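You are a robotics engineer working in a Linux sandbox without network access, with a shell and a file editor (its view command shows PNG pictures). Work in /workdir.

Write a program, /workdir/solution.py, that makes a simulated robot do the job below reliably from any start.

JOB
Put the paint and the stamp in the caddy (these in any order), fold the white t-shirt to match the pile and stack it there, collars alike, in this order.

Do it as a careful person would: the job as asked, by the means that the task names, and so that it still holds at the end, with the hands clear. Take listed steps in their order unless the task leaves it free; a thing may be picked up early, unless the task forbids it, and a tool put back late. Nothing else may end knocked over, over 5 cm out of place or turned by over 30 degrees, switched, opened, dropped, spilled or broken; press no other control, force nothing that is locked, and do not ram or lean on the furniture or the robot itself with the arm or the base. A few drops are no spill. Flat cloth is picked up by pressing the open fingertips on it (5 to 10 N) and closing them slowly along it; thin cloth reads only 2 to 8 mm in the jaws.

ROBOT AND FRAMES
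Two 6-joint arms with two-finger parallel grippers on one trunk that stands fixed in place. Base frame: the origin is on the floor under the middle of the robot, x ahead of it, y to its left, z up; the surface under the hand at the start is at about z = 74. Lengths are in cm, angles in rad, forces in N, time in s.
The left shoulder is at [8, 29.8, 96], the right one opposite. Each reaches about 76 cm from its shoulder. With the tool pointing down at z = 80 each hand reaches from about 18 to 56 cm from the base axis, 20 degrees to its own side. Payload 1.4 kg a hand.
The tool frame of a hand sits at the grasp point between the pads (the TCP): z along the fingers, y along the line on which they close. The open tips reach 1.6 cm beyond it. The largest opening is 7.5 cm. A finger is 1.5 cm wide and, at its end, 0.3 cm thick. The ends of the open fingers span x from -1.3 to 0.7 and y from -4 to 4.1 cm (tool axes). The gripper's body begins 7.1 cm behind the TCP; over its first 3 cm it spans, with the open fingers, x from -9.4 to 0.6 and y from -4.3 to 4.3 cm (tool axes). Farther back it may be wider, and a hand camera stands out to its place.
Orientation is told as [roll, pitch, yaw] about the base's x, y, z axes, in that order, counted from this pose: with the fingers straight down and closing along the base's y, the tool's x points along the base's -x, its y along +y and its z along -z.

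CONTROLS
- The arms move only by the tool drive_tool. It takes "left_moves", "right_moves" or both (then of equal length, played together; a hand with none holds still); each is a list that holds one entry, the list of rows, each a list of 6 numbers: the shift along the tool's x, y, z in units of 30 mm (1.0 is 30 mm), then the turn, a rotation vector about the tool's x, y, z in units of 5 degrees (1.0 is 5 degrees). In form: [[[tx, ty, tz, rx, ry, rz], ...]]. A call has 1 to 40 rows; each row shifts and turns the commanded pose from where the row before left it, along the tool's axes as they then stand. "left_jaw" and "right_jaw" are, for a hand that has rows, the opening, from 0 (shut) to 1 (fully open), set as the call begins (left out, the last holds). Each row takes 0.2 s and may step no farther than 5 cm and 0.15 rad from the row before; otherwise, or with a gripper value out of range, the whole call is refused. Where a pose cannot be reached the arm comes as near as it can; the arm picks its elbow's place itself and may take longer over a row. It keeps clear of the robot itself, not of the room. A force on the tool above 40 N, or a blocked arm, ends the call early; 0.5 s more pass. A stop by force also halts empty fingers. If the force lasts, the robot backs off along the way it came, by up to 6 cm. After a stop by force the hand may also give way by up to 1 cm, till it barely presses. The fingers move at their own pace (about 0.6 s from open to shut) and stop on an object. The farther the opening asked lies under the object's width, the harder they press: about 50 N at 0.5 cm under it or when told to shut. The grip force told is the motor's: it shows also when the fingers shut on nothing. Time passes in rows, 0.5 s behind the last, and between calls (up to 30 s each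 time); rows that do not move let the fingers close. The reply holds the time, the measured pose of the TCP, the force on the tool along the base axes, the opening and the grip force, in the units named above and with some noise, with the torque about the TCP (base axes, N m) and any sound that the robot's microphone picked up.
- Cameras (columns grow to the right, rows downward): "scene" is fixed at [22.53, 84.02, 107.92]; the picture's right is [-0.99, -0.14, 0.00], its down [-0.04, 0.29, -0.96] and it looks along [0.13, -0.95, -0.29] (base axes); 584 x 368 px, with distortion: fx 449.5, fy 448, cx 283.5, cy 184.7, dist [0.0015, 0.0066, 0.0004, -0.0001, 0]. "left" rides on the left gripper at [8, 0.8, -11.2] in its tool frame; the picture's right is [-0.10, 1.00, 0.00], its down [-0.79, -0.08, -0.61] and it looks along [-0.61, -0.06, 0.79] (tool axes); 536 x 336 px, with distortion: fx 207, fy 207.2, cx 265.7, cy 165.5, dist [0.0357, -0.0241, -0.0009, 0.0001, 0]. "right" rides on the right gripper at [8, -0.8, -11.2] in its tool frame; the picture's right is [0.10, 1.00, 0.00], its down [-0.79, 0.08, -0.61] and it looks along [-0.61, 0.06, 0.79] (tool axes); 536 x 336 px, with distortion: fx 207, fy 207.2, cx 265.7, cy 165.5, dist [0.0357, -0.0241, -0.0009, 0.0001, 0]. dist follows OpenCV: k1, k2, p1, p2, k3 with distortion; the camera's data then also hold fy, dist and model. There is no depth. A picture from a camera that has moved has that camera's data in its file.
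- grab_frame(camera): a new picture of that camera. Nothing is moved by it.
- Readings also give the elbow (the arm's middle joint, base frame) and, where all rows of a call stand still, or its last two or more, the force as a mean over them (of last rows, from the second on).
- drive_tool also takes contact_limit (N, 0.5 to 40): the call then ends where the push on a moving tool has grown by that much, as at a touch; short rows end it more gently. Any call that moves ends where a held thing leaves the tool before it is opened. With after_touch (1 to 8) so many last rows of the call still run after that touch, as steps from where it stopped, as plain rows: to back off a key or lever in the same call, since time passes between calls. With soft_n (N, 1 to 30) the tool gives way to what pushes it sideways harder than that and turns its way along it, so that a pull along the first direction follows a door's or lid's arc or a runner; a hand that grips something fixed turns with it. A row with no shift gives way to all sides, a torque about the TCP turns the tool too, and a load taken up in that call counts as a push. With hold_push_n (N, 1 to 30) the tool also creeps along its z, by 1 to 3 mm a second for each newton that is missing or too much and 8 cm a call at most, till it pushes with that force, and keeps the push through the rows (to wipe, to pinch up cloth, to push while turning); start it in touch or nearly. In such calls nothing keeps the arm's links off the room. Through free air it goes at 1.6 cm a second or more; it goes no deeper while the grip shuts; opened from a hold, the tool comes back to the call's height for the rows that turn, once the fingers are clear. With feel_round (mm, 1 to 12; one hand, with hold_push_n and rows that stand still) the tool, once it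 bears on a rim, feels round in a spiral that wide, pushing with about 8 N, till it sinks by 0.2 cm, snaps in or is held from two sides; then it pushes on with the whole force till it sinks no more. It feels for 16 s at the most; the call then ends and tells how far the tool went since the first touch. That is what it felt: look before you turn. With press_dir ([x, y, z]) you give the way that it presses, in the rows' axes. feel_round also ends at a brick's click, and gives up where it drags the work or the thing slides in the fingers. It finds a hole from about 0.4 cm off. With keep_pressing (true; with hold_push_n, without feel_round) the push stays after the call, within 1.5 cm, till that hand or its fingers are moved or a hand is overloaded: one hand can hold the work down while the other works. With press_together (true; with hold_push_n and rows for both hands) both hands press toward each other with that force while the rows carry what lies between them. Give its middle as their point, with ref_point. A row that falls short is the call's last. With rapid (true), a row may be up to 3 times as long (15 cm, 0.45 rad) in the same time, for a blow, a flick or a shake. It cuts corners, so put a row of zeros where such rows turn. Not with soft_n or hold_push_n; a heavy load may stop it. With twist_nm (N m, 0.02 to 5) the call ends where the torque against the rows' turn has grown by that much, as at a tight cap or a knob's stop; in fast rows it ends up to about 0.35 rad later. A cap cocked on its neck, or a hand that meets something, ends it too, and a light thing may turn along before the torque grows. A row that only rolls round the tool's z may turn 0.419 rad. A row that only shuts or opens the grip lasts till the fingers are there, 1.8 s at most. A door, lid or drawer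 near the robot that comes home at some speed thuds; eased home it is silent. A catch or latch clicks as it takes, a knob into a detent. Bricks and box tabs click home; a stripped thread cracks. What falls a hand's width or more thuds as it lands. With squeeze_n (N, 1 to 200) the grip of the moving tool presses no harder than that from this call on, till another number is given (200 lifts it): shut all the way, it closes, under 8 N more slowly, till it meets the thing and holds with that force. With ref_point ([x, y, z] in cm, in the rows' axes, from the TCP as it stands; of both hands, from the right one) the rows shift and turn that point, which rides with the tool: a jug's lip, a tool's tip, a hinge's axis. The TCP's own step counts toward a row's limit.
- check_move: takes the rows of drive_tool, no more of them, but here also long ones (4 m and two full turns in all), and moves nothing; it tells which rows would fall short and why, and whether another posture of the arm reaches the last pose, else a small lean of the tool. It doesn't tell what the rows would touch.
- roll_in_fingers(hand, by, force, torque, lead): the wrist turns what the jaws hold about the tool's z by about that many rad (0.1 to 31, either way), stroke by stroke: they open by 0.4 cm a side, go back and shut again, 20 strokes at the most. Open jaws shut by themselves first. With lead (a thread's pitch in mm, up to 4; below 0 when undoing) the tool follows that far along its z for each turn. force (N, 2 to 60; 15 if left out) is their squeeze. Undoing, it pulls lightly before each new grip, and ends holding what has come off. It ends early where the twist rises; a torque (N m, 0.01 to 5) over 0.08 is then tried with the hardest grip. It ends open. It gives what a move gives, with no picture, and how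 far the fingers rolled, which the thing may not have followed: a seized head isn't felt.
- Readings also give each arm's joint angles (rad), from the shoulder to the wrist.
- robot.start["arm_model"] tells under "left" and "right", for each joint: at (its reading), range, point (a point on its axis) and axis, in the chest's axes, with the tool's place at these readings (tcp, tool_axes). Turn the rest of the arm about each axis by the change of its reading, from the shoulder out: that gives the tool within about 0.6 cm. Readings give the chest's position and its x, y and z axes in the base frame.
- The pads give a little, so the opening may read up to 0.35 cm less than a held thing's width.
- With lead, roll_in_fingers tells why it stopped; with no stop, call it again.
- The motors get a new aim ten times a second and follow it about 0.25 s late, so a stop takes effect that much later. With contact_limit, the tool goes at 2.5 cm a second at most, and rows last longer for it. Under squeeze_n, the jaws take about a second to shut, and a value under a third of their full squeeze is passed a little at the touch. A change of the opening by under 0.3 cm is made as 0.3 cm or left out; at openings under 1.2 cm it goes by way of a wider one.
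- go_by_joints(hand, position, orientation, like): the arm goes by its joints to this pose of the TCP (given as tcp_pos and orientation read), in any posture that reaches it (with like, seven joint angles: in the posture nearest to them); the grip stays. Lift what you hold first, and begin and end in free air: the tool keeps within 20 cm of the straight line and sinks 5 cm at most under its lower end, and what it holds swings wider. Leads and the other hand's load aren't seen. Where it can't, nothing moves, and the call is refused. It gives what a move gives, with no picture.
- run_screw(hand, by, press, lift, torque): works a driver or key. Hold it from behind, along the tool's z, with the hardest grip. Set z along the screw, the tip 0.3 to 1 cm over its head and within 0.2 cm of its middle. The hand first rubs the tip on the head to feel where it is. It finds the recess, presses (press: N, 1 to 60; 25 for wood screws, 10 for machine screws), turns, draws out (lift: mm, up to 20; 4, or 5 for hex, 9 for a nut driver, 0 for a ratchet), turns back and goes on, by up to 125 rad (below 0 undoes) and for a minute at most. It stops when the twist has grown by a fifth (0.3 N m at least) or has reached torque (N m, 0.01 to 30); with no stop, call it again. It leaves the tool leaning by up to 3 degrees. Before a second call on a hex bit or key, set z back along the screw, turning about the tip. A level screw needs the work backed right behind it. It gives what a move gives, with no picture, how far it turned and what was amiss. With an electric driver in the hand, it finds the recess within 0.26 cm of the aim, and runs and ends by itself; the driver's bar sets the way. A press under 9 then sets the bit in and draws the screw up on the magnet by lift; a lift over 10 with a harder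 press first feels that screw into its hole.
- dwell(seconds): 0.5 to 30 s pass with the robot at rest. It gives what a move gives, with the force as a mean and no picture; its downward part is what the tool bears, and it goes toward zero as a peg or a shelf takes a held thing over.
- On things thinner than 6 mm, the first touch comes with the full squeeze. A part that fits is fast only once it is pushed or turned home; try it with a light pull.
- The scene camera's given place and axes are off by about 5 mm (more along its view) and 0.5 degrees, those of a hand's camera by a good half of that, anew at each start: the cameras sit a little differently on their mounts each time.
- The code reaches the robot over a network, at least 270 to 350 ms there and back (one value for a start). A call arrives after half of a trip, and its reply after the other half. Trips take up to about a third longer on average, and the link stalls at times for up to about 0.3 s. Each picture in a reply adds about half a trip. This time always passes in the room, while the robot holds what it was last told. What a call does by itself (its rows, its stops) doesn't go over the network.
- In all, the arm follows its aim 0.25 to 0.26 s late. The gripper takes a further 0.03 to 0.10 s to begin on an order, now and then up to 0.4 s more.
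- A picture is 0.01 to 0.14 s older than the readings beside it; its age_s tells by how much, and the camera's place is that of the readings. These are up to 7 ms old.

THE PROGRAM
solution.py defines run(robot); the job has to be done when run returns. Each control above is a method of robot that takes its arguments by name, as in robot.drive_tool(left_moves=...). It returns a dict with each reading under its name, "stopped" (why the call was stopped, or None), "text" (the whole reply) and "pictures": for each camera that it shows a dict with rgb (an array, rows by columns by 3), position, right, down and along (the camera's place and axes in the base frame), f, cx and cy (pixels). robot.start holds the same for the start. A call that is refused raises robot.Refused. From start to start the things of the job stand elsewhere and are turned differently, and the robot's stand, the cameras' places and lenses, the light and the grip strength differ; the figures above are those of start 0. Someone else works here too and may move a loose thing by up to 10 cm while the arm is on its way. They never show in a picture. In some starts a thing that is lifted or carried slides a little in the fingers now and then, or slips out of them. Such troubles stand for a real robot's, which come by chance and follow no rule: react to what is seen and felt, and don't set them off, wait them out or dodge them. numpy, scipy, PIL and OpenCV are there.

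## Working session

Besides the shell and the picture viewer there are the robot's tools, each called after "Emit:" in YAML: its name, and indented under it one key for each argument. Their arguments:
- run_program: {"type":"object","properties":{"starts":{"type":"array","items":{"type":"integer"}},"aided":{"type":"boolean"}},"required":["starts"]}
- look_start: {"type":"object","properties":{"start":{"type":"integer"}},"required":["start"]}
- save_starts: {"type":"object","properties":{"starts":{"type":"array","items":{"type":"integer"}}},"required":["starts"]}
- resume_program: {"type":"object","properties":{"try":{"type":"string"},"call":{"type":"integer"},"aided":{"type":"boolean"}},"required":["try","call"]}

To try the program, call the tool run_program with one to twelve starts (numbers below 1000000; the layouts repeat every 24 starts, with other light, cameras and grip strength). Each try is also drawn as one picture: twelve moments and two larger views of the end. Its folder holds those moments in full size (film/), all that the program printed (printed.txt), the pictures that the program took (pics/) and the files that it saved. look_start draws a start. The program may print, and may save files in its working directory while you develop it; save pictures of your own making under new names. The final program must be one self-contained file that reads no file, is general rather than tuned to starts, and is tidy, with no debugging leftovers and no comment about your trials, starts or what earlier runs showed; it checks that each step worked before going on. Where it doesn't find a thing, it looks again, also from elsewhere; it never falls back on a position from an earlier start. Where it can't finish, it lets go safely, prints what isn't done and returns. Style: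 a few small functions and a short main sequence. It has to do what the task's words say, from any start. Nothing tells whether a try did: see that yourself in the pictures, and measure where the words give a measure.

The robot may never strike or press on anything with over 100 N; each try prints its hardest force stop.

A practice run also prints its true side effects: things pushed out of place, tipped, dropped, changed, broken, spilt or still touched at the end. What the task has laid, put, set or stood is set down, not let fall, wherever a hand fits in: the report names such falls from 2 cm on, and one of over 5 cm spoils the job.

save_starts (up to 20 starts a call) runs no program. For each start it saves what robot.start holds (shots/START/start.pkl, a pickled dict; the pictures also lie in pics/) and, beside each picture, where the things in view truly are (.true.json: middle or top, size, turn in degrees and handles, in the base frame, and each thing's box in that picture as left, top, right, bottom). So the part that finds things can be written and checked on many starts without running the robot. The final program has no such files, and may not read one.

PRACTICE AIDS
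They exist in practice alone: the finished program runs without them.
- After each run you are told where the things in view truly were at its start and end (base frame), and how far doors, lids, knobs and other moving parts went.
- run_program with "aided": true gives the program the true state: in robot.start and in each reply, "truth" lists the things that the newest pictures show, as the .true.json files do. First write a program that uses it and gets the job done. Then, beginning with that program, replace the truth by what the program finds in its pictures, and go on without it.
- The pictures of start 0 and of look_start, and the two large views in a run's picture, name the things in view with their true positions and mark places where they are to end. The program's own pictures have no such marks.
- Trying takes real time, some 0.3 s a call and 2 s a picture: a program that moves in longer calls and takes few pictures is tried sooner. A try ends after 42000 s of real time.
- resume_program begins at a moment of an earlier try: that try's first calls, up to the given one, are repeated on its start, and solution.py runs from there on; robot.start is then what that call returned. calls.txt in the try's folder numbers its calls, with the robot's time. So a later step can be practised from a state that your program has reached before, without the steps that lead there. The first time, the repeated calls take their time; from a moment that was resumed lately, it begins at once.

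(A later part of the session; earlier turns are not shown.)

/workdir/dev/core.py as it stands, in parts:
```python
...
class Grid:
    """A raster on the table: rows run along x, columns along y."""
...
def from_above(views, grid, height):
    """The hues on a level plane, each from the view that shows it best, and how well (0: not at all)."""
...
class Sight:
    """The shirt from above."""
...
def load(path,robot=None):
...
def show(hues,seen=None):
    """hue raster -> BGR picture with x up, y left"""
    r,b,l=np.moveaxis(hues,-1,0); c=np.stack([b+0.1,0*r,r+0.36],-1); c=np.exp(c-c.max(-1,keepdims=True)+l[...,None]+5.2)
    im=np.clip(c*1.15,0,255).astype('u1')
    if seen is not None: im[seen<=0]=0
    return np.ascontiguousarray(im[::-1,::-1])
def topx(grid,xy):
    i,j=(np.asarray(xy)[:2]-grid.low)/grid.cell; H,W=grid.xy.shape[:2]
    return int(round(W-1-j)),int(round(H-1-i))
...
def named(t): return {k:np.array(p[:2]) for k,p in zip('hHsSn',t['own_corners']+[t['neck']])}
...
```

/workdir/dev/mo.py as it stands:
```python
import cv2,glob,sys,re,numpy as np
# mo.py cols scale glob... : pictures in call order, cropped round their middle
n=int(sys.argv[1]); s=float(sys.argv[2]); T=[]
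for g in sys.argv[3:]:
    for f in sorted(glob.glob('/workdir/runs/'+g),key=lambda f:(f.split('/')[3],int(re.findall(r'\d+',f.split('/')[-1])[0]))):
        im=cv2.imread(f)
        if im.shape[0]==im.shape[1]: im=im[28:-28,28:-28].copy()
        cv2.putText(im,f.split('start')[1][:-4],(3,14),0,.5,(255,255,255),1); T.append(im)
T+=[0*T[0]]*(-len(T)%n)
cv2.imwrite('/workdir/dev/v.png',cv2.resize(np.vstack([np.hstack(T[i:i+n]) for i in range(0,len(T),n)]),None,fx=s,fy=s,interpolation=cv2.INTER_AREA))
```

View /workdir/dev/v1.png

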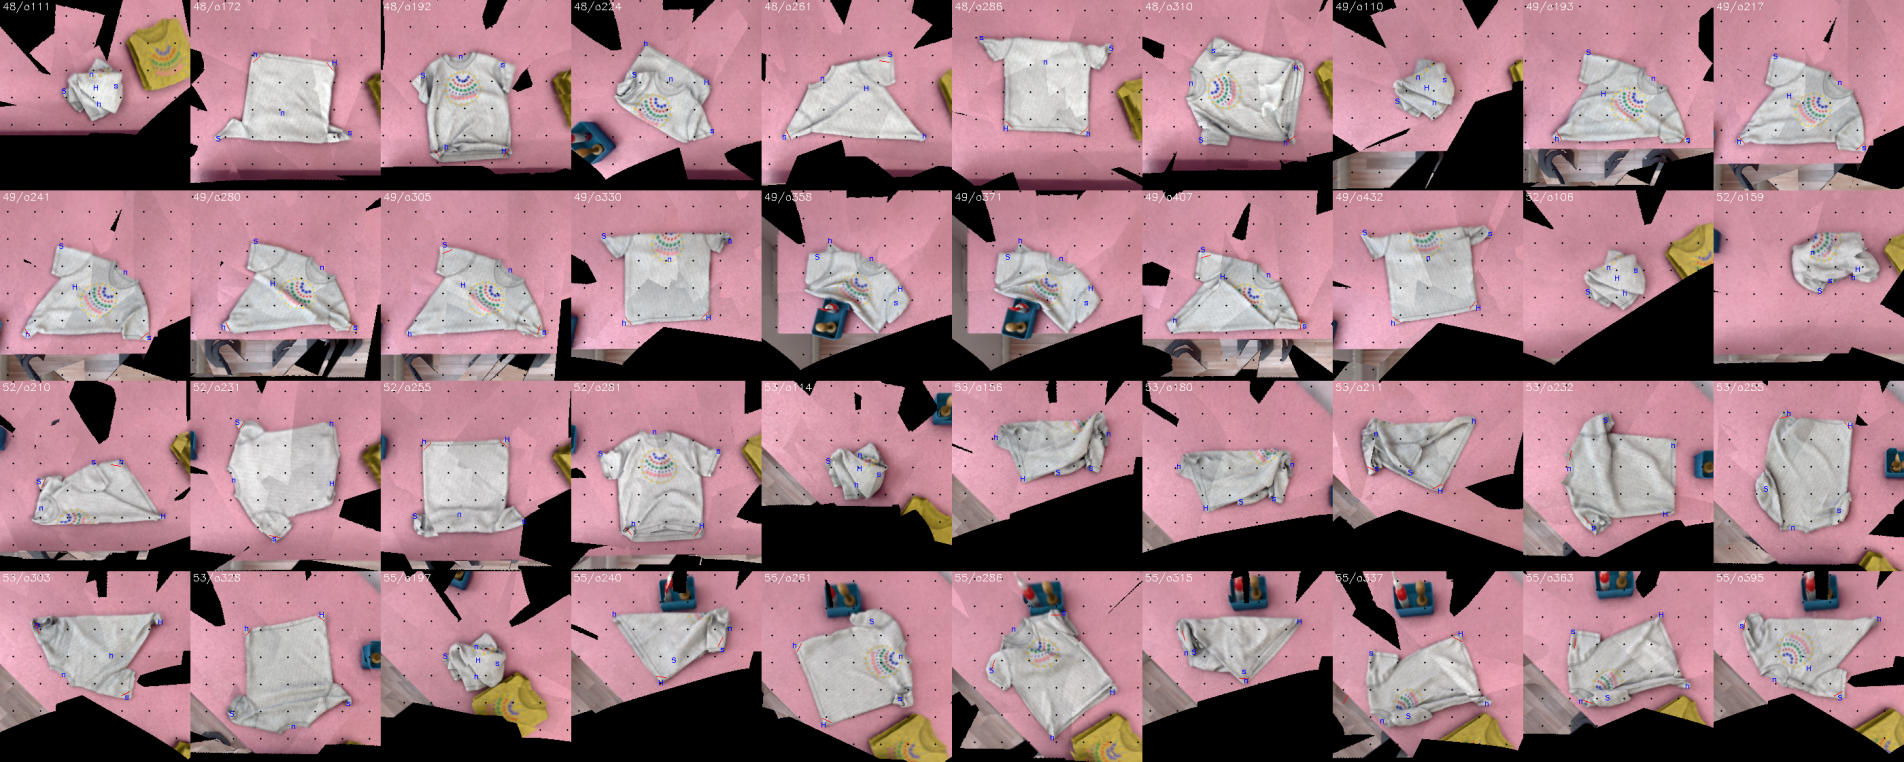

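View /workdir/dev/v2.png

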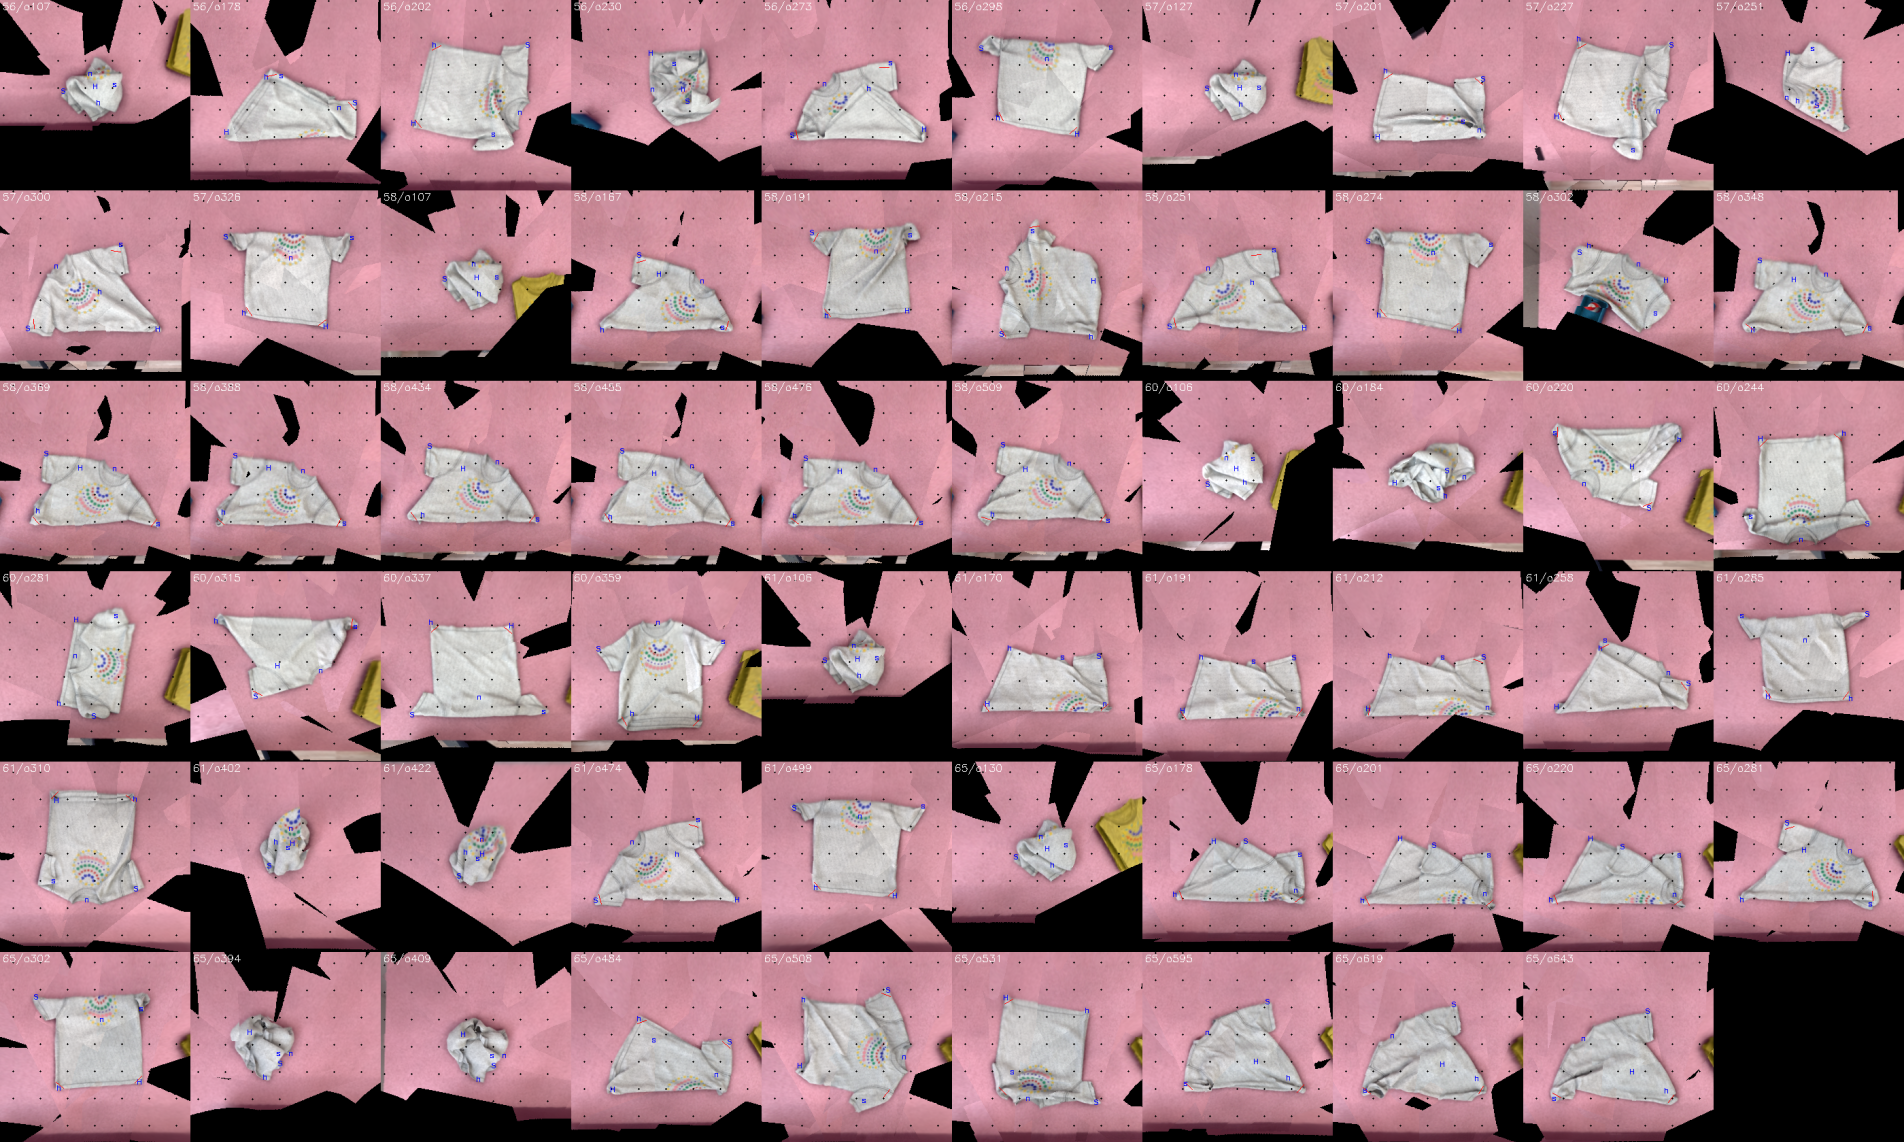

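```bash
cd /workdir/dev; python3 mo.py 8 0.85 '035_start*/h*.png' '035_start*/k*.png'; grep "HALVED\|PACKET\|fold pinch" /workdir/runs/035_start*/log.txt | cut -c19-230; for f in /workdir/runs/035_start*/log.txt; do grep -m1 "LIE 0" -B1 $f | head -1 | cut -c1-30; grep '^#' $f | tail -1 | cut -c1-30; done | paste - -
```

```text
start48/log.txt:HALVED [36.53 35.39] 2.534088493285897 depths [22.14 22.83 22.9 ] edges [-17.26  17.27] print False area 708.3125
start48/log.txt:HALVED [35.43 38.69] 2.511058745862056 depths [22.23 22.68 22.64] edges [-17.84  17.41] print [-5.89  2.24] area 758.4375
start48/log.txt:fold pinch 0.09949578263309473
start48/log.txt:PACKET [-12.48   8.61  -8.28   7.97] size [21.1  16.25] out [1.88 0.78 0.02 0.15] print [-4.56  0.63] area 284.75 fill 0.8305102811536687 pile [ 41.72 -13.04] 0.24319240978367412
start49/log.txt:HALVED [37.48 35.41] 2.6516211428254772 depths [18.95 19.67 20.64] edges [-16.75  17.13] print [-7.21  1.08] area 700.375
start49/log.txt:HALVED [37.61 35.68] 2.665505437587516 depths [19.61 19.58 19.88] edges [-16.21  17.  ] print False area 642.0
start52/log.txt:HALVED [23.27 19.72] 3.1552532083476157 depths [23.09 23.49 23.15] edges [-17.    17.01] print [-5.94 -0.35] area 809.125
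start52/log.txt:fold pinch 0.07949532045004007
start52/log.txt:PACKET [-8.57 10.53 -9.2   9.73] size [19.09 18.93] out [0.39 0.31 0.04 0.1 ] print [-1.62 -0.94] area 344.0 fill 0.951815546039802 pile [ 43.4  -12.82] 0.36010533357726293
start56/log.txt:HALVED [45.37 -5.58] 4.397425471173481 depths [17.77 21.35 23.68] edges [-9.28 11.75] print [-6.98  2.25] area 511.8125
start56/log.txt:HALVED [33.17 34.06] 2.5578559933907914 depths [18.94 19.67 20.96] edges [-15.45  17.55] print [-6.88  0.23] area 684.1875
start57/log.txt:HALVED [48.72  1.07] 4.758457509329513 depths [14.25 20.7  20.89] edges [-13.82  14.  ] print [-6.78 -2.97] area 499.6875
start57/log.txt:HALVED [25.93 21.72] 3.1577201710309777 depths [20.93 20.83 21.21] edges [-17.01  17.01] print [-7.47  0.5 ] area 752.0625
start57/log.txt:fold pinch 0.12684997616752058
start57/log.txt:PACKET [-11.06  10.22  -9.21   9.84] size [21.29 19.05] out [0.76 0.49 0.02 0.33] print [-2.64 -1.57] area 393.5625 fill 0.9704010865036933 pile [ 37.09 -13.58] 6.0501010902175105
start58/log.txt:HALVED [37.19 34.57] 2.5645986450728717 depths [18.83 18.97 19.87] edges [-17.16  17.03] print [-6.8  -0.31] area 691.1875
start60/log.txt:HALVED [42.51 -1.09] 4.497709155172548 depths [20.19 20.11 20.33] edges [-19.85  17.27] print False area 703.375
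start60/log.txt:HALVED [34.52 30.34] 2.5512855554300935 depths [21.88 22.66 22.6 ] edges [-17.82  17.82] print False area 727.5625
start61/log.txt:HALVED [48.15  1.57] 4.667137822594481 depths [23.66 23.72 23.27] edges [-16.51  16.51] print [-6.41 -0.79] area 795.9375
start61/log.txt:fold pinch 0.10055886823954359
start61/log.txt:PACKET [-10.08  10.98  -6.92  10.11] size [21.06 17.03] out [1.79 0.19 0.41 0.36] print [-3.85  0.62] area 350.5625 fill 0.9774598903141697 pile [ 37.44 -14.88] 6.166165436017094
start61/log.txt:HALVED [25.5  22.02] 3.191768749556811 depths [21.1  21.05 21.45] edges [-16.42  16.42] print [-7.65  0.28] area 740.4375
start61/log.txt:fold pinch 0.10513004791630516
start61/log.txt:PACKET [-13.55   9.94  -8.05   9.4 ] size [23.49 17.46] out [0.23 0.07 0.39 0.8 ] print [-2.61 -1.21] area 399.875 fill 0.975025042202311 pile [ 37.28 -14.41] 6.187473570098474
start65/log.txt:HALVED [26.09 20.3 ] 3.115766587002759 depths [22.   21.18 21.59] edges [-16.52  16.52] print [-7.87  0.58] area 780.3125
start65/log.txt:fold pinch 0.12453334785372831
start65/log.txt:PACKET [-13.98   9.43  -9.34   9.63] size [23.41 18.97] out [1.49 0.49 0.38 0.07] print [-2.17 -1.63] area 413.875 fill 0.932010136388217 pile [ 41.6  -14.64] 0.4510457037064718
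#110 t=190.1 w=217 ack/open_ou	#475 t=954.4 w=5364 travel | l
#109 t=184.8 w=219 ack/open_ou	#494 t=983.9 w=6203 travel | l
#211 t=408.5 w=447 travel | l 	#105 t=190.3 w=226 ack/open_ou
#506 t=993.7 w=5475 travel | l	#113 t=200.5 w=237 ack/open_ou
#392 t=815.3 w=5822 travel | l	#196 t=343.2 w=386 ack/open_ou
#431 t=847.2 w=4621 travel | l	#106 t=187.3 w=223 ack/open_ou
#357 t=716.7 w=4421 travel | l	#126 t=228.9 w=266 ack/open_ou
#510 t=1046.9 w=6166 travel | 	#106 t=186.8 w=221 ack/open_ou
#557 t=1177.4 w=7714 travel | 	#105 t=183.5 w=211 ack/open_ou
#418 t=849.8 w=5425 travel | l	#105 t=193.6 w=224 ack/open_ou
#653 t=1374.2 w=7696 travel | 	#129 t=246.8 w=304 ack/open_ou
#940 t=1850.6 w=9608 travel | 	
```

View /workdir/dev/v.png

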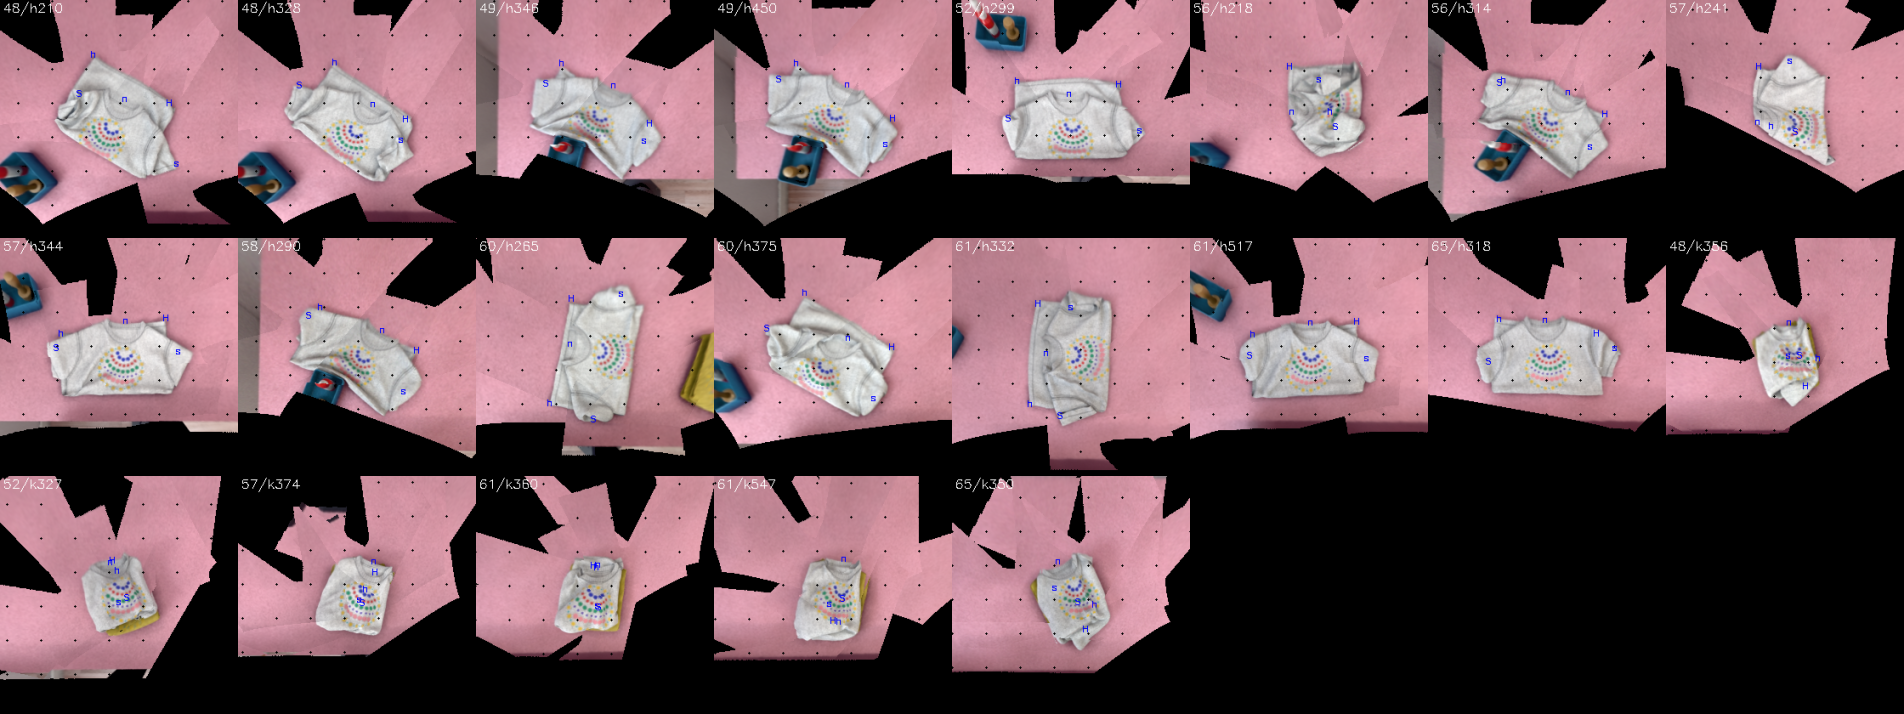

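```bash
cd /workdir/runs; for f in 035_start*/log.txt; do echo == $f; grep -B4 "^MISSED a pinch\|^MISSED the .* hand fell\|^MISSED the cloth has" $f | cut -c1-250; done
```

```text
== 035_start48/log.txt
== 035_start49/log.txt
#357 t=695.0 w=4679 ack/open_out/find_shirt/see_shirt/travel | l [36.36 21.67 91.8 ] F[5.3, -0.9, 0.4] o7.5 g0.1 | r [ 25.61 -43.76 100.  ] F[0.3, -0.9, 0.8] o3.52 g0.1
LIE 0 area 711.5 face True body False corners False -1
TRUTH o358 [[61.7, 40.2, 74.2], [44.1, 14.4, 75.1], [39.0, 15.9, 74.1], [55.7, 44.9, 74.2]] [55.2, 25.1, 74.2] 0.48 77.4 area 711.5 {}
#359 t=701.8 w=4687 agonal/take_corner/pinch/press_on/travel | l [29.78 34.04 99.72] F[-0.1, 0.4, -1.0] o7.5 g0.0 | r [29.87 21.28 86.9 ] F[4.4, 9.6, 0.1] o3.52 g0.1 right hand out of reach, approached as far as the arm can: row 23 (row 23: the arm w
MISSED the right hand fell short
== 035_start51/log.txt
== 035_start52/log.txt
#141 t=269.8 w=1214 y_diagonal/take_tail/pinch/press_on/move | l [ 55.26 -12.76  78.15] F[-0.5, 0.3, 0.4] o3.51 g0.0
#142 t=271.6 w=1236 lay_by_diagonal/take_tail/pinch/press_on | l [ 54.97 -12.79  75.18] F[0.8, 0.7, 7.1] o3.48 g0.0
#143 t=273.0 w=1254 out/lay_by_diagonal/take_tail/pinch/grip | l [ 54.97 -12.79  75.16] F[-2.0, 1.5, 7.9] o0.0 g39.9
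#144 t=275.4 w=1283 out/lay_by_diagonal/take_tail/pinch/move | l [ 55.2  -12.64  77.48] F[1.3, -1.0, 0.2] o0.0 g39.3
MISSED a pinch is empty
== 035_start53/log.txt
#163 t=318.1 w=1746 diagonal/take_corner/pinch/press_on/move | r [ 66.63 -38.92  78.04] F[3.3, 0.3, 0.8] o3.49 g0.0
#164 t=319.9 w=1756 y_by_diagonal/take_corner/pinch/press_on | r [ 66.17 -38.7   75.33] F[-2.5, 0.0, 8.6] o3.49 g0.0
#165 t=321.3 w=1771 t/lay_by_diagonal/take_corner/pinch/grip | r [ 66.15 -38.97  75.33] F[-2.0, 0.0, 8.6] o0.0 g39.6
#166 t=323.6 w=1795 t/lay_by_diagonal/take_corner/pinch/move | r [ 66.37 -38.83  77.62] F[2.7, -0.9, -1.0] o0.0 g39.3
MISSED a pinch is empty
== 035_start55/log.txt
#344 t=669.0 w=3316 n_out/lay_by_corners/pinch/press_on/move | l [37.08 -0.72 78.46] F[-0.3, 1.2, 0.5] o3.51 g0.1
#345 t=670.8 w=3337 k/open_out/lay_by_corners/pinch/press_on | l [36.71 -0.32 75.67] F[-0.1, 1.1, 8.1] o3.48 g0.0
#346 t=672.2 w=3354 stack/open_out/lay_by_corners/pinch/grip | l [36.05  0.47 73.88] F[0.2, -0.9, 0.4] o0.0 g40.1
#347 t=674.1 w=3375 stack/open_out/lay_by_corners/pinch/move | l [36.59 -0.24 77.74] F[4.2, -3.2, -1.6] o0.0 g40.3
MISSED a pinch is empty
== 035_start56/log.txt
== 035_start57/log.txt
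== 035_start58/log.txt
== 035_start60/log.txt
#167 t=317.2 w=1820 out/lay_by_diagonal/take_tail/pinch/grip | r [49.72  4.48 75.9 ] F[-2.3, -1.4, 6.4] o0.14 g51.8
#168 t=319.1 w=1843 out/lay_by_diagonal/take_tail/pinch/move | r [49.12  3.95 77.42] F[-4.6, -3.6, 0.2] o0.14 g51.6
spread [64.  8.] 0.0 1 0.7890989223394237
#169 t=325.4 w=1910 lay_by_diagonal/spread/lay/sweep/move | l [ 26.12  24.76 110.37] F[0.9, 1.7, 0.1] o0.24 g51.4 | r [ 26.64  -8.89 110.58] F[1.2, -0.9, -0.5] o0.07 g52.0
MISSED the cloth has slipped out
== 035_start61/log.txt
#409 t=873.1 w=5856 diagonal/take_corner/pinch/press_on/move | l [62.29  3.79 78.33] F[-2.5, 0.3, 0.8] o3.5 g0.1
#410 t=875.0 w=5878 y_by_diagonal/take_corner/pinch/press_on | l [62.04  4.04 75.26] F[-5.0, 0.7, 10.5] o3.5 g0.1
#411 t=876.2 w=5894 t/lay_by_diagonal/take_corner/pinch/grip | l [62.08  4.   75.3 ] F[-3.0, 1.4, 9.6] o0.0 g39.0
#412 t=878.5 w=5917 t/lay_by_diagonal/take_corner/pinch/move | l [62.22  3.89 77.41] F[7.1, -2.8, -1.9] o0.0 g38.4
MISSED a pinch is empty
== 035_start65/log.txt
#393 t=813.3 w=5502 ack/open_out/find_shirt/see_shirt/travel | l [30.05 22.72 97.09] F[-2.4, 1.1, -1.2] o7.5 g0.1 | r [ 25.65 -43.88  99.87] F[1.5, -0.6, 0.1] o7.48 g0.1
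LIE 0 area 352.5 face False body False corners False -1
TRUTH o394 [[27.9, 25.5, 74.2], [44.5, 31.4, 76.7], [36.7, 20.6, 76.2], [32.8, 20.0, 74.1]] [36.7, 16.2, 74.4] 0.22 81.4 area 352.5 {}
#395 t=819.9 w=5509 agonal/take_corner/pinch/press_on/travel | l [ 29.52  34.31 100.21] F[0.9, -0.1, 0.9] o7.5 g0.1 | r [30.55 22.05 87.67] F[2.1, 4.2, 0.4] o3.49 g0.0 right hand out of reach, approached as far as the arm can: row 23 (row 23: the arm
MISSED the right hand fell short
```

```bash
cd /workdir/dev; python3 t32.py | grep '^35' | cut -c1-130
```

```text
35_48/o172     A 1062 [ 0.2 24.8  0.1 30.6] HEM | base 38 50 h 32 tops 26 h H ends S s
35_48/o192     A 1190 [ 1.3 18.6  0.1 38.3]     | base 34 41 h 37 tops 26 h S ends h -
35_48/o224     A  802 [ 6.5 12.1  0.9 29.6]     | base 28 39 h 25 tops 25 h H ends h s
35_48/o261     A  984 [ 4.7 12.8  7.1 27.5] HEM | base 52 52 h 30 tops 20 n S ends s h
35_48/o286     A 1162 [ 0.5 23.3  0.3 33.1] HEM | base 48 48 h 34 tops 27 h H ends h s
35_48/o310     A 1294 [ 0.4 19.1  0.2 39.7] HEM | base 34 43 h 39 tops 30 s H ends n H
35_49/o193     A 1038 [ 3.6 13.1  5.3 29.8] HEM | base 49 50 h 32 tops 20 S n ends h s
35_49/o217     A 1049 [ 3.5 13.6  6.  32. ] HEM | base 47 47 h 33 tops 20 S n ends h -
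35_49/o241     A 1058 [ 3.1 13.7  6.3 32.2]     | base 47 47 h 33 tops 20 S n ends h -
35_49/o280     A 1025 [ 4.1 12.8  6.2 29.5] HEM | base 49 50 h 32 tops 20 S n ends h s
35_49/o305     A 1055 [ 3.8 13.3  6.3 32.4] HEM | base 51 51 h 32 tops 20 S n ends h s
35_49/o330     A 1108 [ 0.  23.2  1.5 32.3] HEM | base 47 47 h 32 tops 28 H h ends s S
35_49/o358     A  713 [12.7 10.7  3.2 30.2]     | base 30 41 h 23 tops 31 h Hs ends S Hs
35_49/o371     A  714 [11.5  8.2  1.7 25.7]     | base 31 41 h 23 tops 31 h Hs ends S Hs
35_49/o407     A  949 [ 5.8 12.   5.6 28.5] HEM | base 49 51 h 30 tops 20 S n ends h s
35_49/o432     A 1102 [ 0.7 23.6  0.8 31.4] HEM | base 46 48 h 34 tops 28 H h ends H S
35_52/o210     A  806 [ 9.2  9.6  9.  36.8] HEM | base 48 48 h 21 tops 28 S h ends S H
35_52/o231     A 1292 [ 4.9 20.9  6.9 40.1]     | base 35 41 h 44 tops 1 s s ends H n
35_52/o255     A 1119 [ 0.5 19.2  0.6 33.2] HEM | base 32 37 h 40 tops 30 S h ends - h
35_52/o281     A 1296 [ 0.7 22.1  0.4 38.5] HEM | base 32 42 h 43 tops 28 h S ends h n
35_53/o156     A  724 [11.5 10.8  7.7 33.5]     | base 37 42 h 22 tops 26 s H ends n h
35_53/o180     A  718 [11.8  9.5  8.1 33.6]     | base 35 42 h 22 tops 26 s H ends n h
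35_53/o211     A  764 [11.3  9.3  4.8 32.9] HEM | base 38 41 h 27 tops 25 H s ends h s
35_53/o232     A 1278 [ 3.2 21.8  0.5 39. ] HEM | base 29 44 h 42 tops 7 - S ends n h
35_53/o255     A 1244 [ 1.3 17.7  0.8 39.6] HEM | base 29 45 h 35 tops 29 S h ends n h
35_53/o303     A  977 [ 4.5 13.   3.8 31.2]     | base 38 49 h 31 tops 20 s n ends H S
35_53/o328     A 1288 [ 0.6 22.1  2.1 36.9] HEM | base 35 42 h 45 tops 31 S h ends n h
35_55/o240     A  722 [12.1  8.1  4.9 23.5] HEM | base 41 43 h 25 tops 24 s H ends n h
35_55/o261     A 1256 [ 1.5 18.5  0.9 37.1] HEM | base 34 41 h 38 tops 31 h S ends h -
35_55/o286     A 1263 [ 0.9 16.6  0.7 39.2] HEM | base 34 43 h 37 tops 32 h S ends h n
35_55/o315     A  752 [12.7 10.7  5.3 30.5]     | base 45 45 h 23 tops 19 hs Sn ends H -
35_55/o337     A 1063 [ 7.8 15.1  0.6 38.4] HEM | base 41 52 h 33 tops 32 s H ends - H
35_55/o363     A  986 [ 6.2 11.4  0.5 27.7]     | base 33 44 h 29 tops 36 h n ends h n
35_55/o395     A 1003 [ 5.1 12.4  4.6 32.5]     | base 45 51 h 30 tops 29 S n ends h s
35_56/o178     A  846 [ 9.9  9.5  9.3 28.4] HEM | base 42 48 h 26 tops 31 hs Sn ends H Sn
35_56/o202     A 1306 [ 1.4 19.6  0.3 37.9] HEM | base 35 43 h 39 tops 33 - H ends n H
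35_56/o273     A  946 [ 6.1 12.1  7.3 28.5] HEM | base 48 49 h 29 tops 20 n s ends S H
35_56/o298     A 1126 [ 0.9 24.1  1.2 31.9] HEM | base 47 49 h 33 tops 27 H h ends s S
35_57/o201     A  899 [ 9.3 10.5  1.4 39.1] HEM | base 40 42 h 26 tops 33 h S ends - S
35_57/o227     A 1242 [ 0.8 21.1  0.5 36.1] HEM | base 35 39 h 43 tops 31 h S ends h n
35_57/o300     A 1049 [ 2.3 14.2  7.8 30. ]     | base 41 49 h 32 tops 19 n s ends S H
35_57/o326     A 1104 [ 0.4 22.7  1.  32.4] HEM | base 46 46 h 34 tops 27 H h ends s h
35_58/o167     A  843 [ 7.5 11.   6.2 25.4] HEM | base 47 48 h 27 tops 19 S n ends h s
35_58/o191     A 1026 [ 2.1 16.4  0.4 28.4]     | base 38 40 h 32 tops 28 H h ends H h
35_58/o215     A 1164 [ 1.5 21.2  2.7 34.9]     | base 35 38 h 43 tops 0 s s ends n H
35_58/o251     A  973 [ 4.7 12.4  4.8 27.5] HEM | base 45 50 h 29 tops 19 n s ends S H
35_58/o274     A 1152 [ 0.5 22.3  2.  33.4] HEM | base 38 46 h 36 tops 27 H h ends s h
35_58/o302     A  709 [14.   7.7  1.7 22.5]     | base 31 41 h 23 tops 31 hS H ends hS s
35_58/o348     A  882 [ 6.3 11.7  3.7 31.3] HEM | base 46 47 h 26 tops 19 S n ends S s
35_58/o369     A  865 [ 7.2 11.8  4.2 28.3] HEM | base 47 47 h 25 tops 29 S n ends S s
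35_58/o388     A  848 [ 7.8 11.2  6.6 30.7] HEM | base 47 48 h 25 tops 20 S n ends h s
35_58/o434     A  914 [ 5.9 12.2  5.  31. ] HEM | base 47 48 h 27 tops 20 S n ends h s
35_58/o455     A  908 [ 6.1 11.9  4.  31.4] HEM | base 48 48 h 26 tops 21 S n ends S s
35_58/o476     A  878 [ 7.7 11.2  4.1 30.9] HEM | base 48 48 h 24 tops 28 S n ends h s
35_58/o509     A  894 [ 6.8 11.5  4.4 31.3]     | base 45 47 h 29 tops 20 S n ends h s
35_60/o220     A  977 [ 4.9 12.3  5.1 28.2]     | base 42 48 h 32 tops 20 S - ends h s
35_60/o244     A 1290 [ 1.  21.9  0.9 37.1] HEM | base 35 43 h 44 tops 31 s H ends n H
35_60/o281     A  799 [ 9.6 11.2  7.8 35.9]     | base 31 42 h 22 tops 28 h H ends S s
35_60/o315     A  933 [ 5.7 12.   4.5 28.8] HEM | base 47 52 h 31 tops 20 - S ends s h
35_60/o337     A 1165 [ 0.6 25.   1.6 32.3] HEM | base 51 51 h 33 tops 27 h H ends S s
35_60/o359     A 1286 [ 1.  23.2  1.3 38.5] HEM | base 32 44 h 44 tops 0 S S ends h n
35_61/o170     A  853 [11.5  9.3  4.9 37.6] HEM | base 46 48 h 23 tops 30 h S ends H S
35_61/o191     A  845 [11.6  9.5  4.9 38.6]     | base 47 47 h 23 tops 31 h S ends H S
35_61/o212     A  843 [11.7 10.9  2.3 38.1]     | base 47 48 h 22 tops 32 h S ends H -
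35_61/o258     A  787 [ 9.9  9.1  7.7 28. ] HEM | base 48 49 h 25 tops 21 hs n ends H S
35_61/o285     A 1064 [ 0.7 23.3  0.5 31.5] HEM | base 48 48 h 32 tops 28 h H ends h s
35_61/o310     A 1296 [ 0.4 17.7  0.6 40. ] HEM | base 35 43 h 38 tops 32 h S ends h n
35_61/o474     A  986 [ 5.  12.3  7.5 27.8] HEM | base 52 52 h 30 tops 20 n s ends S H
35_61/o499     A 1169 [ 0.4 24.3  0.5 33.9] HEM | base 34 41 h 47 tops 0 S S ends h n
35_65/o178     A  821 [10.7 10.3  9.3 39.8] HEM | base 47 48 h 22 tops 30 H s ends h s
35_65/o201     A  853 [10.1 10.3  6.1 40. ] HEM | base 48 49 h 24 tops 31 H s ends h s
35_65/o220     A  830 [10.4  9.6  6.  39.5] HEM | base 48 49 h 23 tops 31 H s ends h s
35_65/o281     A  925 [ 6.8 11.6  5.5 26.4] HEM | base 48 51 h 29 tops 20 S n ends h s
35_65/o302     A 1121 [ 1.  19.1  0.7 32.8] HEM | base 42 43 h 34 tops 29 H h ends H h
35_65/o484     A  902 [ 9.7  9.7  3.8 30.1] HEM | base 40 46 h 29 tops 32 h S ends - S
35_65/o508     A 1297 [ 4.1 21.   5.3 37.9] HEM | base 31 43 h 44 tops 10 - s ends n H
35_65/o531     A 1186 [ 0.8 17.1  1.4 35.3] HEM | base 34 44 h 38 tops 33 - H ends n H
35_65/o595     A  970 [ 4.3 12.2  6.9 25.7]     | base 44 45 h 33 tops 18 - S ends - -
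35_65/o619     A 1035 [ 3.2 13.1  7.4 26.9]     | base 40 46 h 35 tops 19 - S ends - h
35_65/o643     A 1007 [ 3.9 12.8  6.9 26.9]     | base 46 47 h 32 tops 19 - S ends s h
```

```bash
cd /workdir/runs; grep -h "out of reach\|stopped\|blocked" 035_start*/log.txt | sed 's/|.*g[0-9.]* //' | cut -c1-260 | head -40; grep -h "^#395" 035_start65/log.txt; grep -n "^395\b" 035_start65/calls.txt | cut -c1-300; cat 035_start52/log.txt | grep -A22 "^PACKET" | cut -c1-220
```

```text
#145 t=255.9 w=1114 ack/open_out/lay_by_diagonal/let_go/move left hand out of reach, approached as far as the arm can: row 3 (row 3: the arm can't take that pose from this posture; short by 1.1 cm and 0.017 rad)
#315 t=615.4 w=4341 en_out/lay_by_corners/spread/let_go/grip right hand out of reach, approached as far as the arm can: row 1 (row 1: the arm can't take that pose from this posture; short by 0.0 cm and 0.07 rad)
#348 t=682.8 w=4665 done/fold_and_stack/put_down/let_go/move left hand out of reach, approached as far as the arm can: row 4 (row 4: joint 4 at its end (1 is at the shoulder); short by 1.7 cm and 0.017 rad)
#359 t=701.8 w=4687 agonal/take_corner/pinch/press_on/travel right hand out of reach, approached as far as the arm can: row 23 (row 23: the arm would meet the other arm; short by 1.0 cm and 0.017 rad)
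#452 t=913.1 w=6059 done/fold_and_stack/put_down/let_go/move left hand out of reach, approached as far as the arm can: row 3 (row 3: joint 4 at its end (1 is at the shoulder); short by 0.8 cm and 0.0 rad)
#180 t=353.2 w=2144 ack/open_out/lay_by_diagonal/let_go/move right hand out of reach, approached as far as the arm can: row 3 (row 3: joint 4 at its end (1 is at the shoulder); short by 2.0 cm and 0.017 rad)
#409 t=807.7 w=5130 drag_pile/see_again/locate/tour/travel right hand out of reach, approached as far as the arm can: row 5 (row 5: joint 4 at its end (1 is at the shoulder); short by 1.2 cm and 0.052 rad)
#413 t=813.0 w=5136 drag_pile/see_again/locate/tour/travel right hand out of reach, approached as far as the arm can: row 9 (row 9: joint 4 at its end (1 is at the shoulder); short by 0.9 cm and 0.07 rad)
#438 t=853.8 w=5186 done/put_down/let_go/move right hand out of reach, approached as far as the arm can: row 3 (row 3: joint 4 at its end (1 is at the shoulder); short by 1.2 cm and 0.0 rad)
#86 t=146.1 w=180 done/make_room/slide_caddy/travel right hand out of reach, approached as far as the arm can: row 5 (row 5: the arm can't take that pose from this posture; short by 0.5 cm and 0.052 rad)
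#87 t=147.1 w=181 done/make_room/slide_caddy/settle/move right hand out of reach, approached as far as the arm can: row 1 (row 1: the arm can't take that pose from this posture; short by 0.7 cm and 0.035 rad)
#88 t=148.1 w=182 done/make_room/slide_caddy/settle/move right hand out of reach, approached as far as the arm can: row 1 (row 1: the arm can't take that pose from this posture; short by 0.3 cm and 0.017 rad)
#112 t=198.9 w=230 done/make_room/slide_caddy/travel right hand out of reach, approached as far as the arm can: row 7 (row 7: the arm can't take that pose from this posture; short by 0.1 cm and 0.07 rad)
#113 t=199.9 w=231 done/make_room/slide_caddy/settle/move right hand out of reach, approached as far as the arm can: row 1 (row 1: the arm can't take that pose from this posture; short by 0.7 cm and 0.052 rad)
#114 t=200.9 w=232 done/make_room/slide_caddy/settle/move right hand out of reach, approached as far as the arm can: row 1 (row 1: the arm can't take that pose from this posture; short by 0.4 cm and 0.07 rad)
#115 t=202.7 w=234 done/make_room/slide_caddy/move right hand out of reach, approached as far as the arm can: row 5 (row 5: the arm can't take that pose from this posture; short by 1.4 cm and 0.017 rad)
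#117 t=205.3 w=237 done/make_room/slide_caddy/move right hand out of reach, approached as far as the arm can: row 2 (row 2: the arm can't take that pose from this posture; short by 1.9 cm and 0.017 rad)
#136 t=240.7 w=276 done/make_room/slide_caddy/travel right hand out of reach, approached as far as the arm can: row 7 (row 7: the arm can't take that pose from this posture; short by 0.0 cm and 0.087 rad)
#137 t=241.7 w=277 done/make_room/slide_caddy/settle/move right hand out of reach, approached as far as the arm can: row 1 (row 1: the arm can't take that pose from this posture; short by 1.0 cm and 0.052 rad)
#138 t=242.7 w=278 done/make_room/slide_caddy/settle/move right hand out of reach, approached as far as the arm can: row 1 (row 1: the arm can't take that pose from this posture; short by 1.2 cm and 0.052 rad)
#139 t=244.2 w=280 done/make_room/slide_caddy/move right hand out of reach, approached as far as the arm can: row 3 (row 3: the arm can't take that pose from this posture; short by 0.7 cm and 0.0 rad)
#160 t=283.0 w=323 done/make_room/slide_caddy/travel right hand out of reach, approached as far as the arm can: row 7 (row 7: the arm can't take that pose from this posture; short by 0.0 cm and 0.07 rad)
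#161 t=284.0 w=324 done/make_room/slide_caddy/settle/move right hand out of reach, approached as far as the arm can: row 1 (row 1: the arm can't take that pose from this posture; short by 1.0 cm and 0.052 rad)
#162 t=285.2 w=325 done/make_room/slide_caddy/settle/move right hand out of reach, approached as far as the arm can: row 1 (row 1: the arm can't take that pose from this posture; short by 0.6 cm and 0.07 rad)
#163 t=287.2 w=327 done/make_room/slide_caddy/move right hand out of reach, approached as far as the arm can: row 6 (row 6: the arm can't take that pose from this posture; short by 0.6 cm and 0.017 rad)
#165 t=290.0 w=330 done/make_room/slide_caddy/move right hand out of reach, approached as far as the arm can: row 2 (row 2: the arm can't take that pose from this posture; short by 2.0 cm and 0.0 rad)
#309 t=601.5 w=2857 n_out/lay_by_diagonal/spread/let_go/move right hand out of reach, approached as far as the arm can: row 4 (row 4: the arm can't take that pose from this posture; short by 1.8 cm and 0.0 rad)
#304 t=625.2 w=4333 n_out/lay_by_diagonal/spread/let_go/grip right hand out of reach, approached as far as the arm can: row 1 (row 1: the arm can't take that pose from this posture; short by 0.0 cm and 0.07 rad)
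#539 t=1173.5 w=7501 old_and_stack/fold_onto_pile/let_go/move left hand out of reach, approached as far as the arm can: row 4 (row 4: the arm is stretched; short by 1.1 cm and 0.0 rad)
#86 t=169.5 w=215 done/make_room/slide_caddy/move right hand out of reach, approached as far as the arm can: row 37 (row 37: the arm would meet the robot's body; short by 1.1 cm and 0.035 rad)
#395 t=819.9 w=5509 agonal/take_corner/pinch/press_on/travel right hand out of reach, approached as far as the arm can: row 23 (row 23: the arm would meet the other arm; short by 3.1 cm and 0.052 rad)
#687 t=1460.2 w=9238 done/return_caddy/slide_caddy/move right hand out of reach, approached as far as the arm can: row 13 (row 13: the arm would meet the robot's body; short by 1.3 cm and 0.035 rad)
#747 t=1553.9 w=9328 done/return_caddy/slide_caddy/travel right hand out of reach, approached as far as the arm can: row 14 (row 14: joint 6 at its end (1 is at the shoulder); short by 0.3 cm and 0.07 rad)
#748 t=1554.9 w=9331 one/return_caddy/slide_caddy/settle/move right hand out of reach, approached as far as the arm can: row 1 (row 1: joint 6 at its end (1 is at the shoulder); short by 0.2 cm and 0.07 rad)
#749 t=1555.9 w=9332 one/return_caddy/slide_caddy/settle/move right hand out of reach, approached as far as the arm can: row 1 (row 1: joint 6 at its end (1 is at the shoulder); short by 0.3 cm and 0.052 rad)
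#750 t=1557.1 w=9333 done/return_caddy/slide_caddy/move right hand out of reach, approached as far as the arm can: row 2 (row 2: joint 6 at its end (1 is at the shoulder); short by 1.5 cm and 0.017 rad)
#810 t=1651.9 w=9422 done/return_caddy/slide_caddy/travel right hand out of reach, approached as far as the arm can: row 14 (row 14: joint 6 at its end (1 is at the shoulder); short by 0.3 cm and 0.07 rad)
#811 t=1652.9 w=9423 one/return_caddy/slide_caddy/settle/move right hand out of reach, approached as far as the arm can: row 1 (row 1: joint 6 at its end (1 is at the shoulder); short by 0.2 cm and 0.07 rad)
#812 t=1654.1 w=9424 done/return_caddy/slide_caddy/move right hand out of reach, approached as far as the arm can: row 2 (row 2: joint 6 at its end (1 is at the shoulder); short by 0.8 cm and 0.017 rad)
#872 t=1748.2 w=9513 done/return_caddy/slide_caddy/travel right hand out of reach, approached as far as the arm can: row 14 (row 14: joint 6 at its end (1 is at the shoulder); short by 0.3 cm and 0.07 rad)
#395 t=819.9 w=5509 agonal/take_corner/pinch/press_on/travel | l [ 29.52  34.31 100.21] F[0.9, -0.1, 0.9] o7.5 g0.1 | r [30.55 22.05 87.67] F[2.1, 4.2, 0.4] o3.49 g0.0 right hand out of reach, approached as far as the arm can: row 23 (row 23: the arm would meet the other arm; short by 3.1 cm and 0.052 rad)
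395:395 819.9 s drive_tool
PACKET [-8.57 10.53 -9.2   9.73] size [19.09 18.93] out [0.39 0.31 0.04 0.1 ] print [-1.62 -0.94] area 344.0 fill 0.951815546039802 pile [ 43.4  -12.82] 0.36010533357726293
TRUTH k327 [[50.3, -12.4, 78.3], [53.4, -10.7, 78.3], [41.1, -12.8, 80.8], [42.4, -15.0, 78.2]] [53.0, -10.3, 79.3] 0.26 83.3 area 344.0 {}
FILM ([[50.3, -12.4, 78.3], [53.4, -10.7, 78.3], [41.1, -12.8, 80.8], [42.4, -15.0, 78.2]], [53.0, -10.3, 79.3], 83.3)
#329 t=682.4 w=4632 k/clear_pile/find_shirt/see_shirt/travel | l [ 29.51  34.17 100.01] F[-0.5, -0.3, -0.3] o2.62 g0.1 | r [ 42.11 -13.61  92.53] F[-1.6, -2.1, 0.0] o7.45 g0.1
#331 t=684.3 w=4636 k/clear_pile/find_shirt/see_shirt/travel | l [ 29.52  34.18 100.01] F[0.0, 0.0, -1.2] o2.62 g0.2 | r [41.86 -5.36 95.51] F[-4.2, -3.7, -2.5] o7.45 g0.0
#333 t=686.6 w=4639 k/clear_pile/find_shirt/see_shirt/travel | l [29.61 34.13 99.98] F[-0.9, -0.3, -0.8] o2.62 g0.1 | r [ 38.46 -23.15  92.07] F[-0.8, 0.1, -0.7] o7.45 g0.1
#335 t=690.3 w=4647 r_pile/take_corner/pinch/press_on/travel | l [29.63 34.09 99.98] F[-1.0, 0.0, 0.1] o2.62 g0.0 | r [ 57.47 -15.27  79.56] F[4.3, 2.0, 0.2] o3.46 g0.0
#336 t=691.3 w=4655 ear_pile/take_corner/pinch/press_on/move | r [ 57.88 -15.13  78.21] F[-1.1, -1.2, 0.7] o3.46 g0.1
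#337 t=693.1 w=4676 ck/clear_pile/take_corner/pinch/press_on | r [ 57.65 -15.31  75.3 ] F[-1.0, -0.5, 3.6] o3.46 g0.3
#338 t=694.5 w=4698 _stack/clear_pile/take_corner/pinch/grip | r [ 57.64 -15.26  75.3 ] F[-1.3, 0.1, 3.8] o0.0 g42.0
#339 t=696.3 w=4725 _stack/clear_pile/take_corner/pinch/move | r [ 57.55 -15.39  77.59] F[-1.1, -0.5, -0.9] o0.0 g41.7
#340 t=697.8 w=4743 r_pile/take_corner/pinch/press_on/travel | l [29.63 34.1  99.98] F[-0.7, -0.3, -0.2] o2.62 g0.0 | r [ 57.61 -15.4   78.8 ] F[0.0, -0.1, -0.9] o3.51 g0.1
#341 t=698.8 w=4744 ear_pile/take_corner/pinch/press_on/move | r [ 58.05 -15.27  78.58] F[0.0, 0.7, 1.2] o3.51 g0.0
#342 t=700.6 w=4759 ck/clear_pile/take_corner/pinch/press_on | r [ 57.42 -15.33  75.32] F[2.1, 1.7, 6.8] o3.51 g0.1
#343 t=701.8 w=4778 _stack/clear_pile/take_corner/pinch/grip | r [ 57.44 -15.45  75.27] F[-0.7, 0.7, 7.8] o0.0 g48.0
#344 t=703.8 w=4813 _stack/clear_pile/take_corner/pinch/move | r [ 57.44 -15.32  77.46] F[1.7, 0.6, -1.7] o0.0 g48.4
#345 t=705.0 w=4833 nd_stack/clear_pile/put_down/let_go/grip | l [29.65 34.08 99.98] F[-0.4, 0.0, -1.1] o3.54 g0.0
#346 t=706.6 w=4859 nd_stack/clear_pile/put_down/let_go/move | l [ 29.81  34.08 107.74] F[-2.4, -0.8, -4.6] o3.54 g0.1
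#347 t=708.1 w=4885 old_and_stack/clear_pile/put_down/travel | l [ 29.8   34.16 100.39] F[2.6, 0.9, 2.3] o3.54 g0.1
#348 t=709.3 w=4904 nd_stack/clear_pile/put_down/let_go/grip | r [ 57.55 -15.42  77.67] F[3.9, 1.0, -1.1] o3.51 g0.1
#349 t=710.7 w=4908 nd_stack/clear_pile/put_down/let_go/move | r [ 57.17 -15.5   84.19] F[0.5, 0.4, -1.2] o3.51 g0.2
#350 t=714.1 w=4911 old_and_stack/clear_pile/put_down/travel | r [ 25.83 -43.7  100.34] F[2.6, -1.0, 1.1] o3.51 g0.0
#351 t=716.8 w=4914 tack/clear_pile/see_again/look_at/travel | l [ 29.72  34.2  100.03] F[-0.6, -0.5, -0.7] o3.54 g0.0 | r [ 41.57 -13.02  94.19] F[-6.7, -3.2, -1.9] o7.51 g0.1
```

```bash
cd /workdir/dev; grep -h "PLAN" /workdir/runs/035_start{52,57,61,65}/log.txt | cut -c1-100; cat > t33.py <<'E'
from core import *
T=[]
for f in ['035_start57/h344','035_start61/h517','035_start65/h318','035_start52/h299']:
    rig,views,t=load('/workdir/runs/'+f+'.pkl'); s=Sight(rig,views,rig.shirt,1.0)
    g=Grid(s.middle-[16,28],s.middle+[16,28],0.07); hues,seen=from_above(views,g,0.8); im=show(hues,seen)
    for k,p in named(t).items(): cv2.putText(im,k,np.array(topx(g,p))+[-3,3],0,.6,(255,0,0),2)
    T.append(im[:450,:790])
cv2.imwrite('v.png',np.vstack([np.hstack(T[:2]),np.hstack(T[2:])]))
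E
python3 t33.py; grep -h "push_stack/move" /workdir/runs/035_start*/log.txt | grep -o " o[0-9.-]* " | sort | uniq -c;  grep -h "slide_caddy/grip" /workdir/runs/035_start*/log.txt | grep -o " o[0-9.-]* " | sort | uniq -c | head -20 | tr '\n' ' '
```

```text
PLAN side -1 held -1 collar 1 pile [ 44. -12.] crease [24. 20.] 3.141592653589793 [np.float64(3.3544
PLAN side 1 held -1 collar 1 pile [ 38. -14.] crease [48.  2.] 4.71238898038469 [np.float64(4.577287
PLAN side -1 held -1 collar 1 pile [ 38. -14.] crease [26. 22.] 3.141592653589793 [np.float64(4.5772
PLAN side 1 held -1 collar 1 pile [ 38. -14.] crease [48.  2.] 4.71238898038469 [np.float64(4.937576
PLAN side -1 held -1 collar 1 pile [ 38. -14.] crease [26. 22.] 3.141592653589793 [np.float64(4.8383
PLAN side -1 held -1 collar 1 pile [ 42. -14.] crease [26. 20.] 3.141592653589793 [np.float64(3.5188
     24  o0.0 
      1  o0.0        1  o0.23        3  o0.24        9  o0.25        3  o0.26        4  o0.27        1  o0.28        3  o2.54        3  o2.55        6  o2.56        4  o2.57        1  o2.59        4  o2.62        3  o2.64        2  o2.65        2  o2.66  
```

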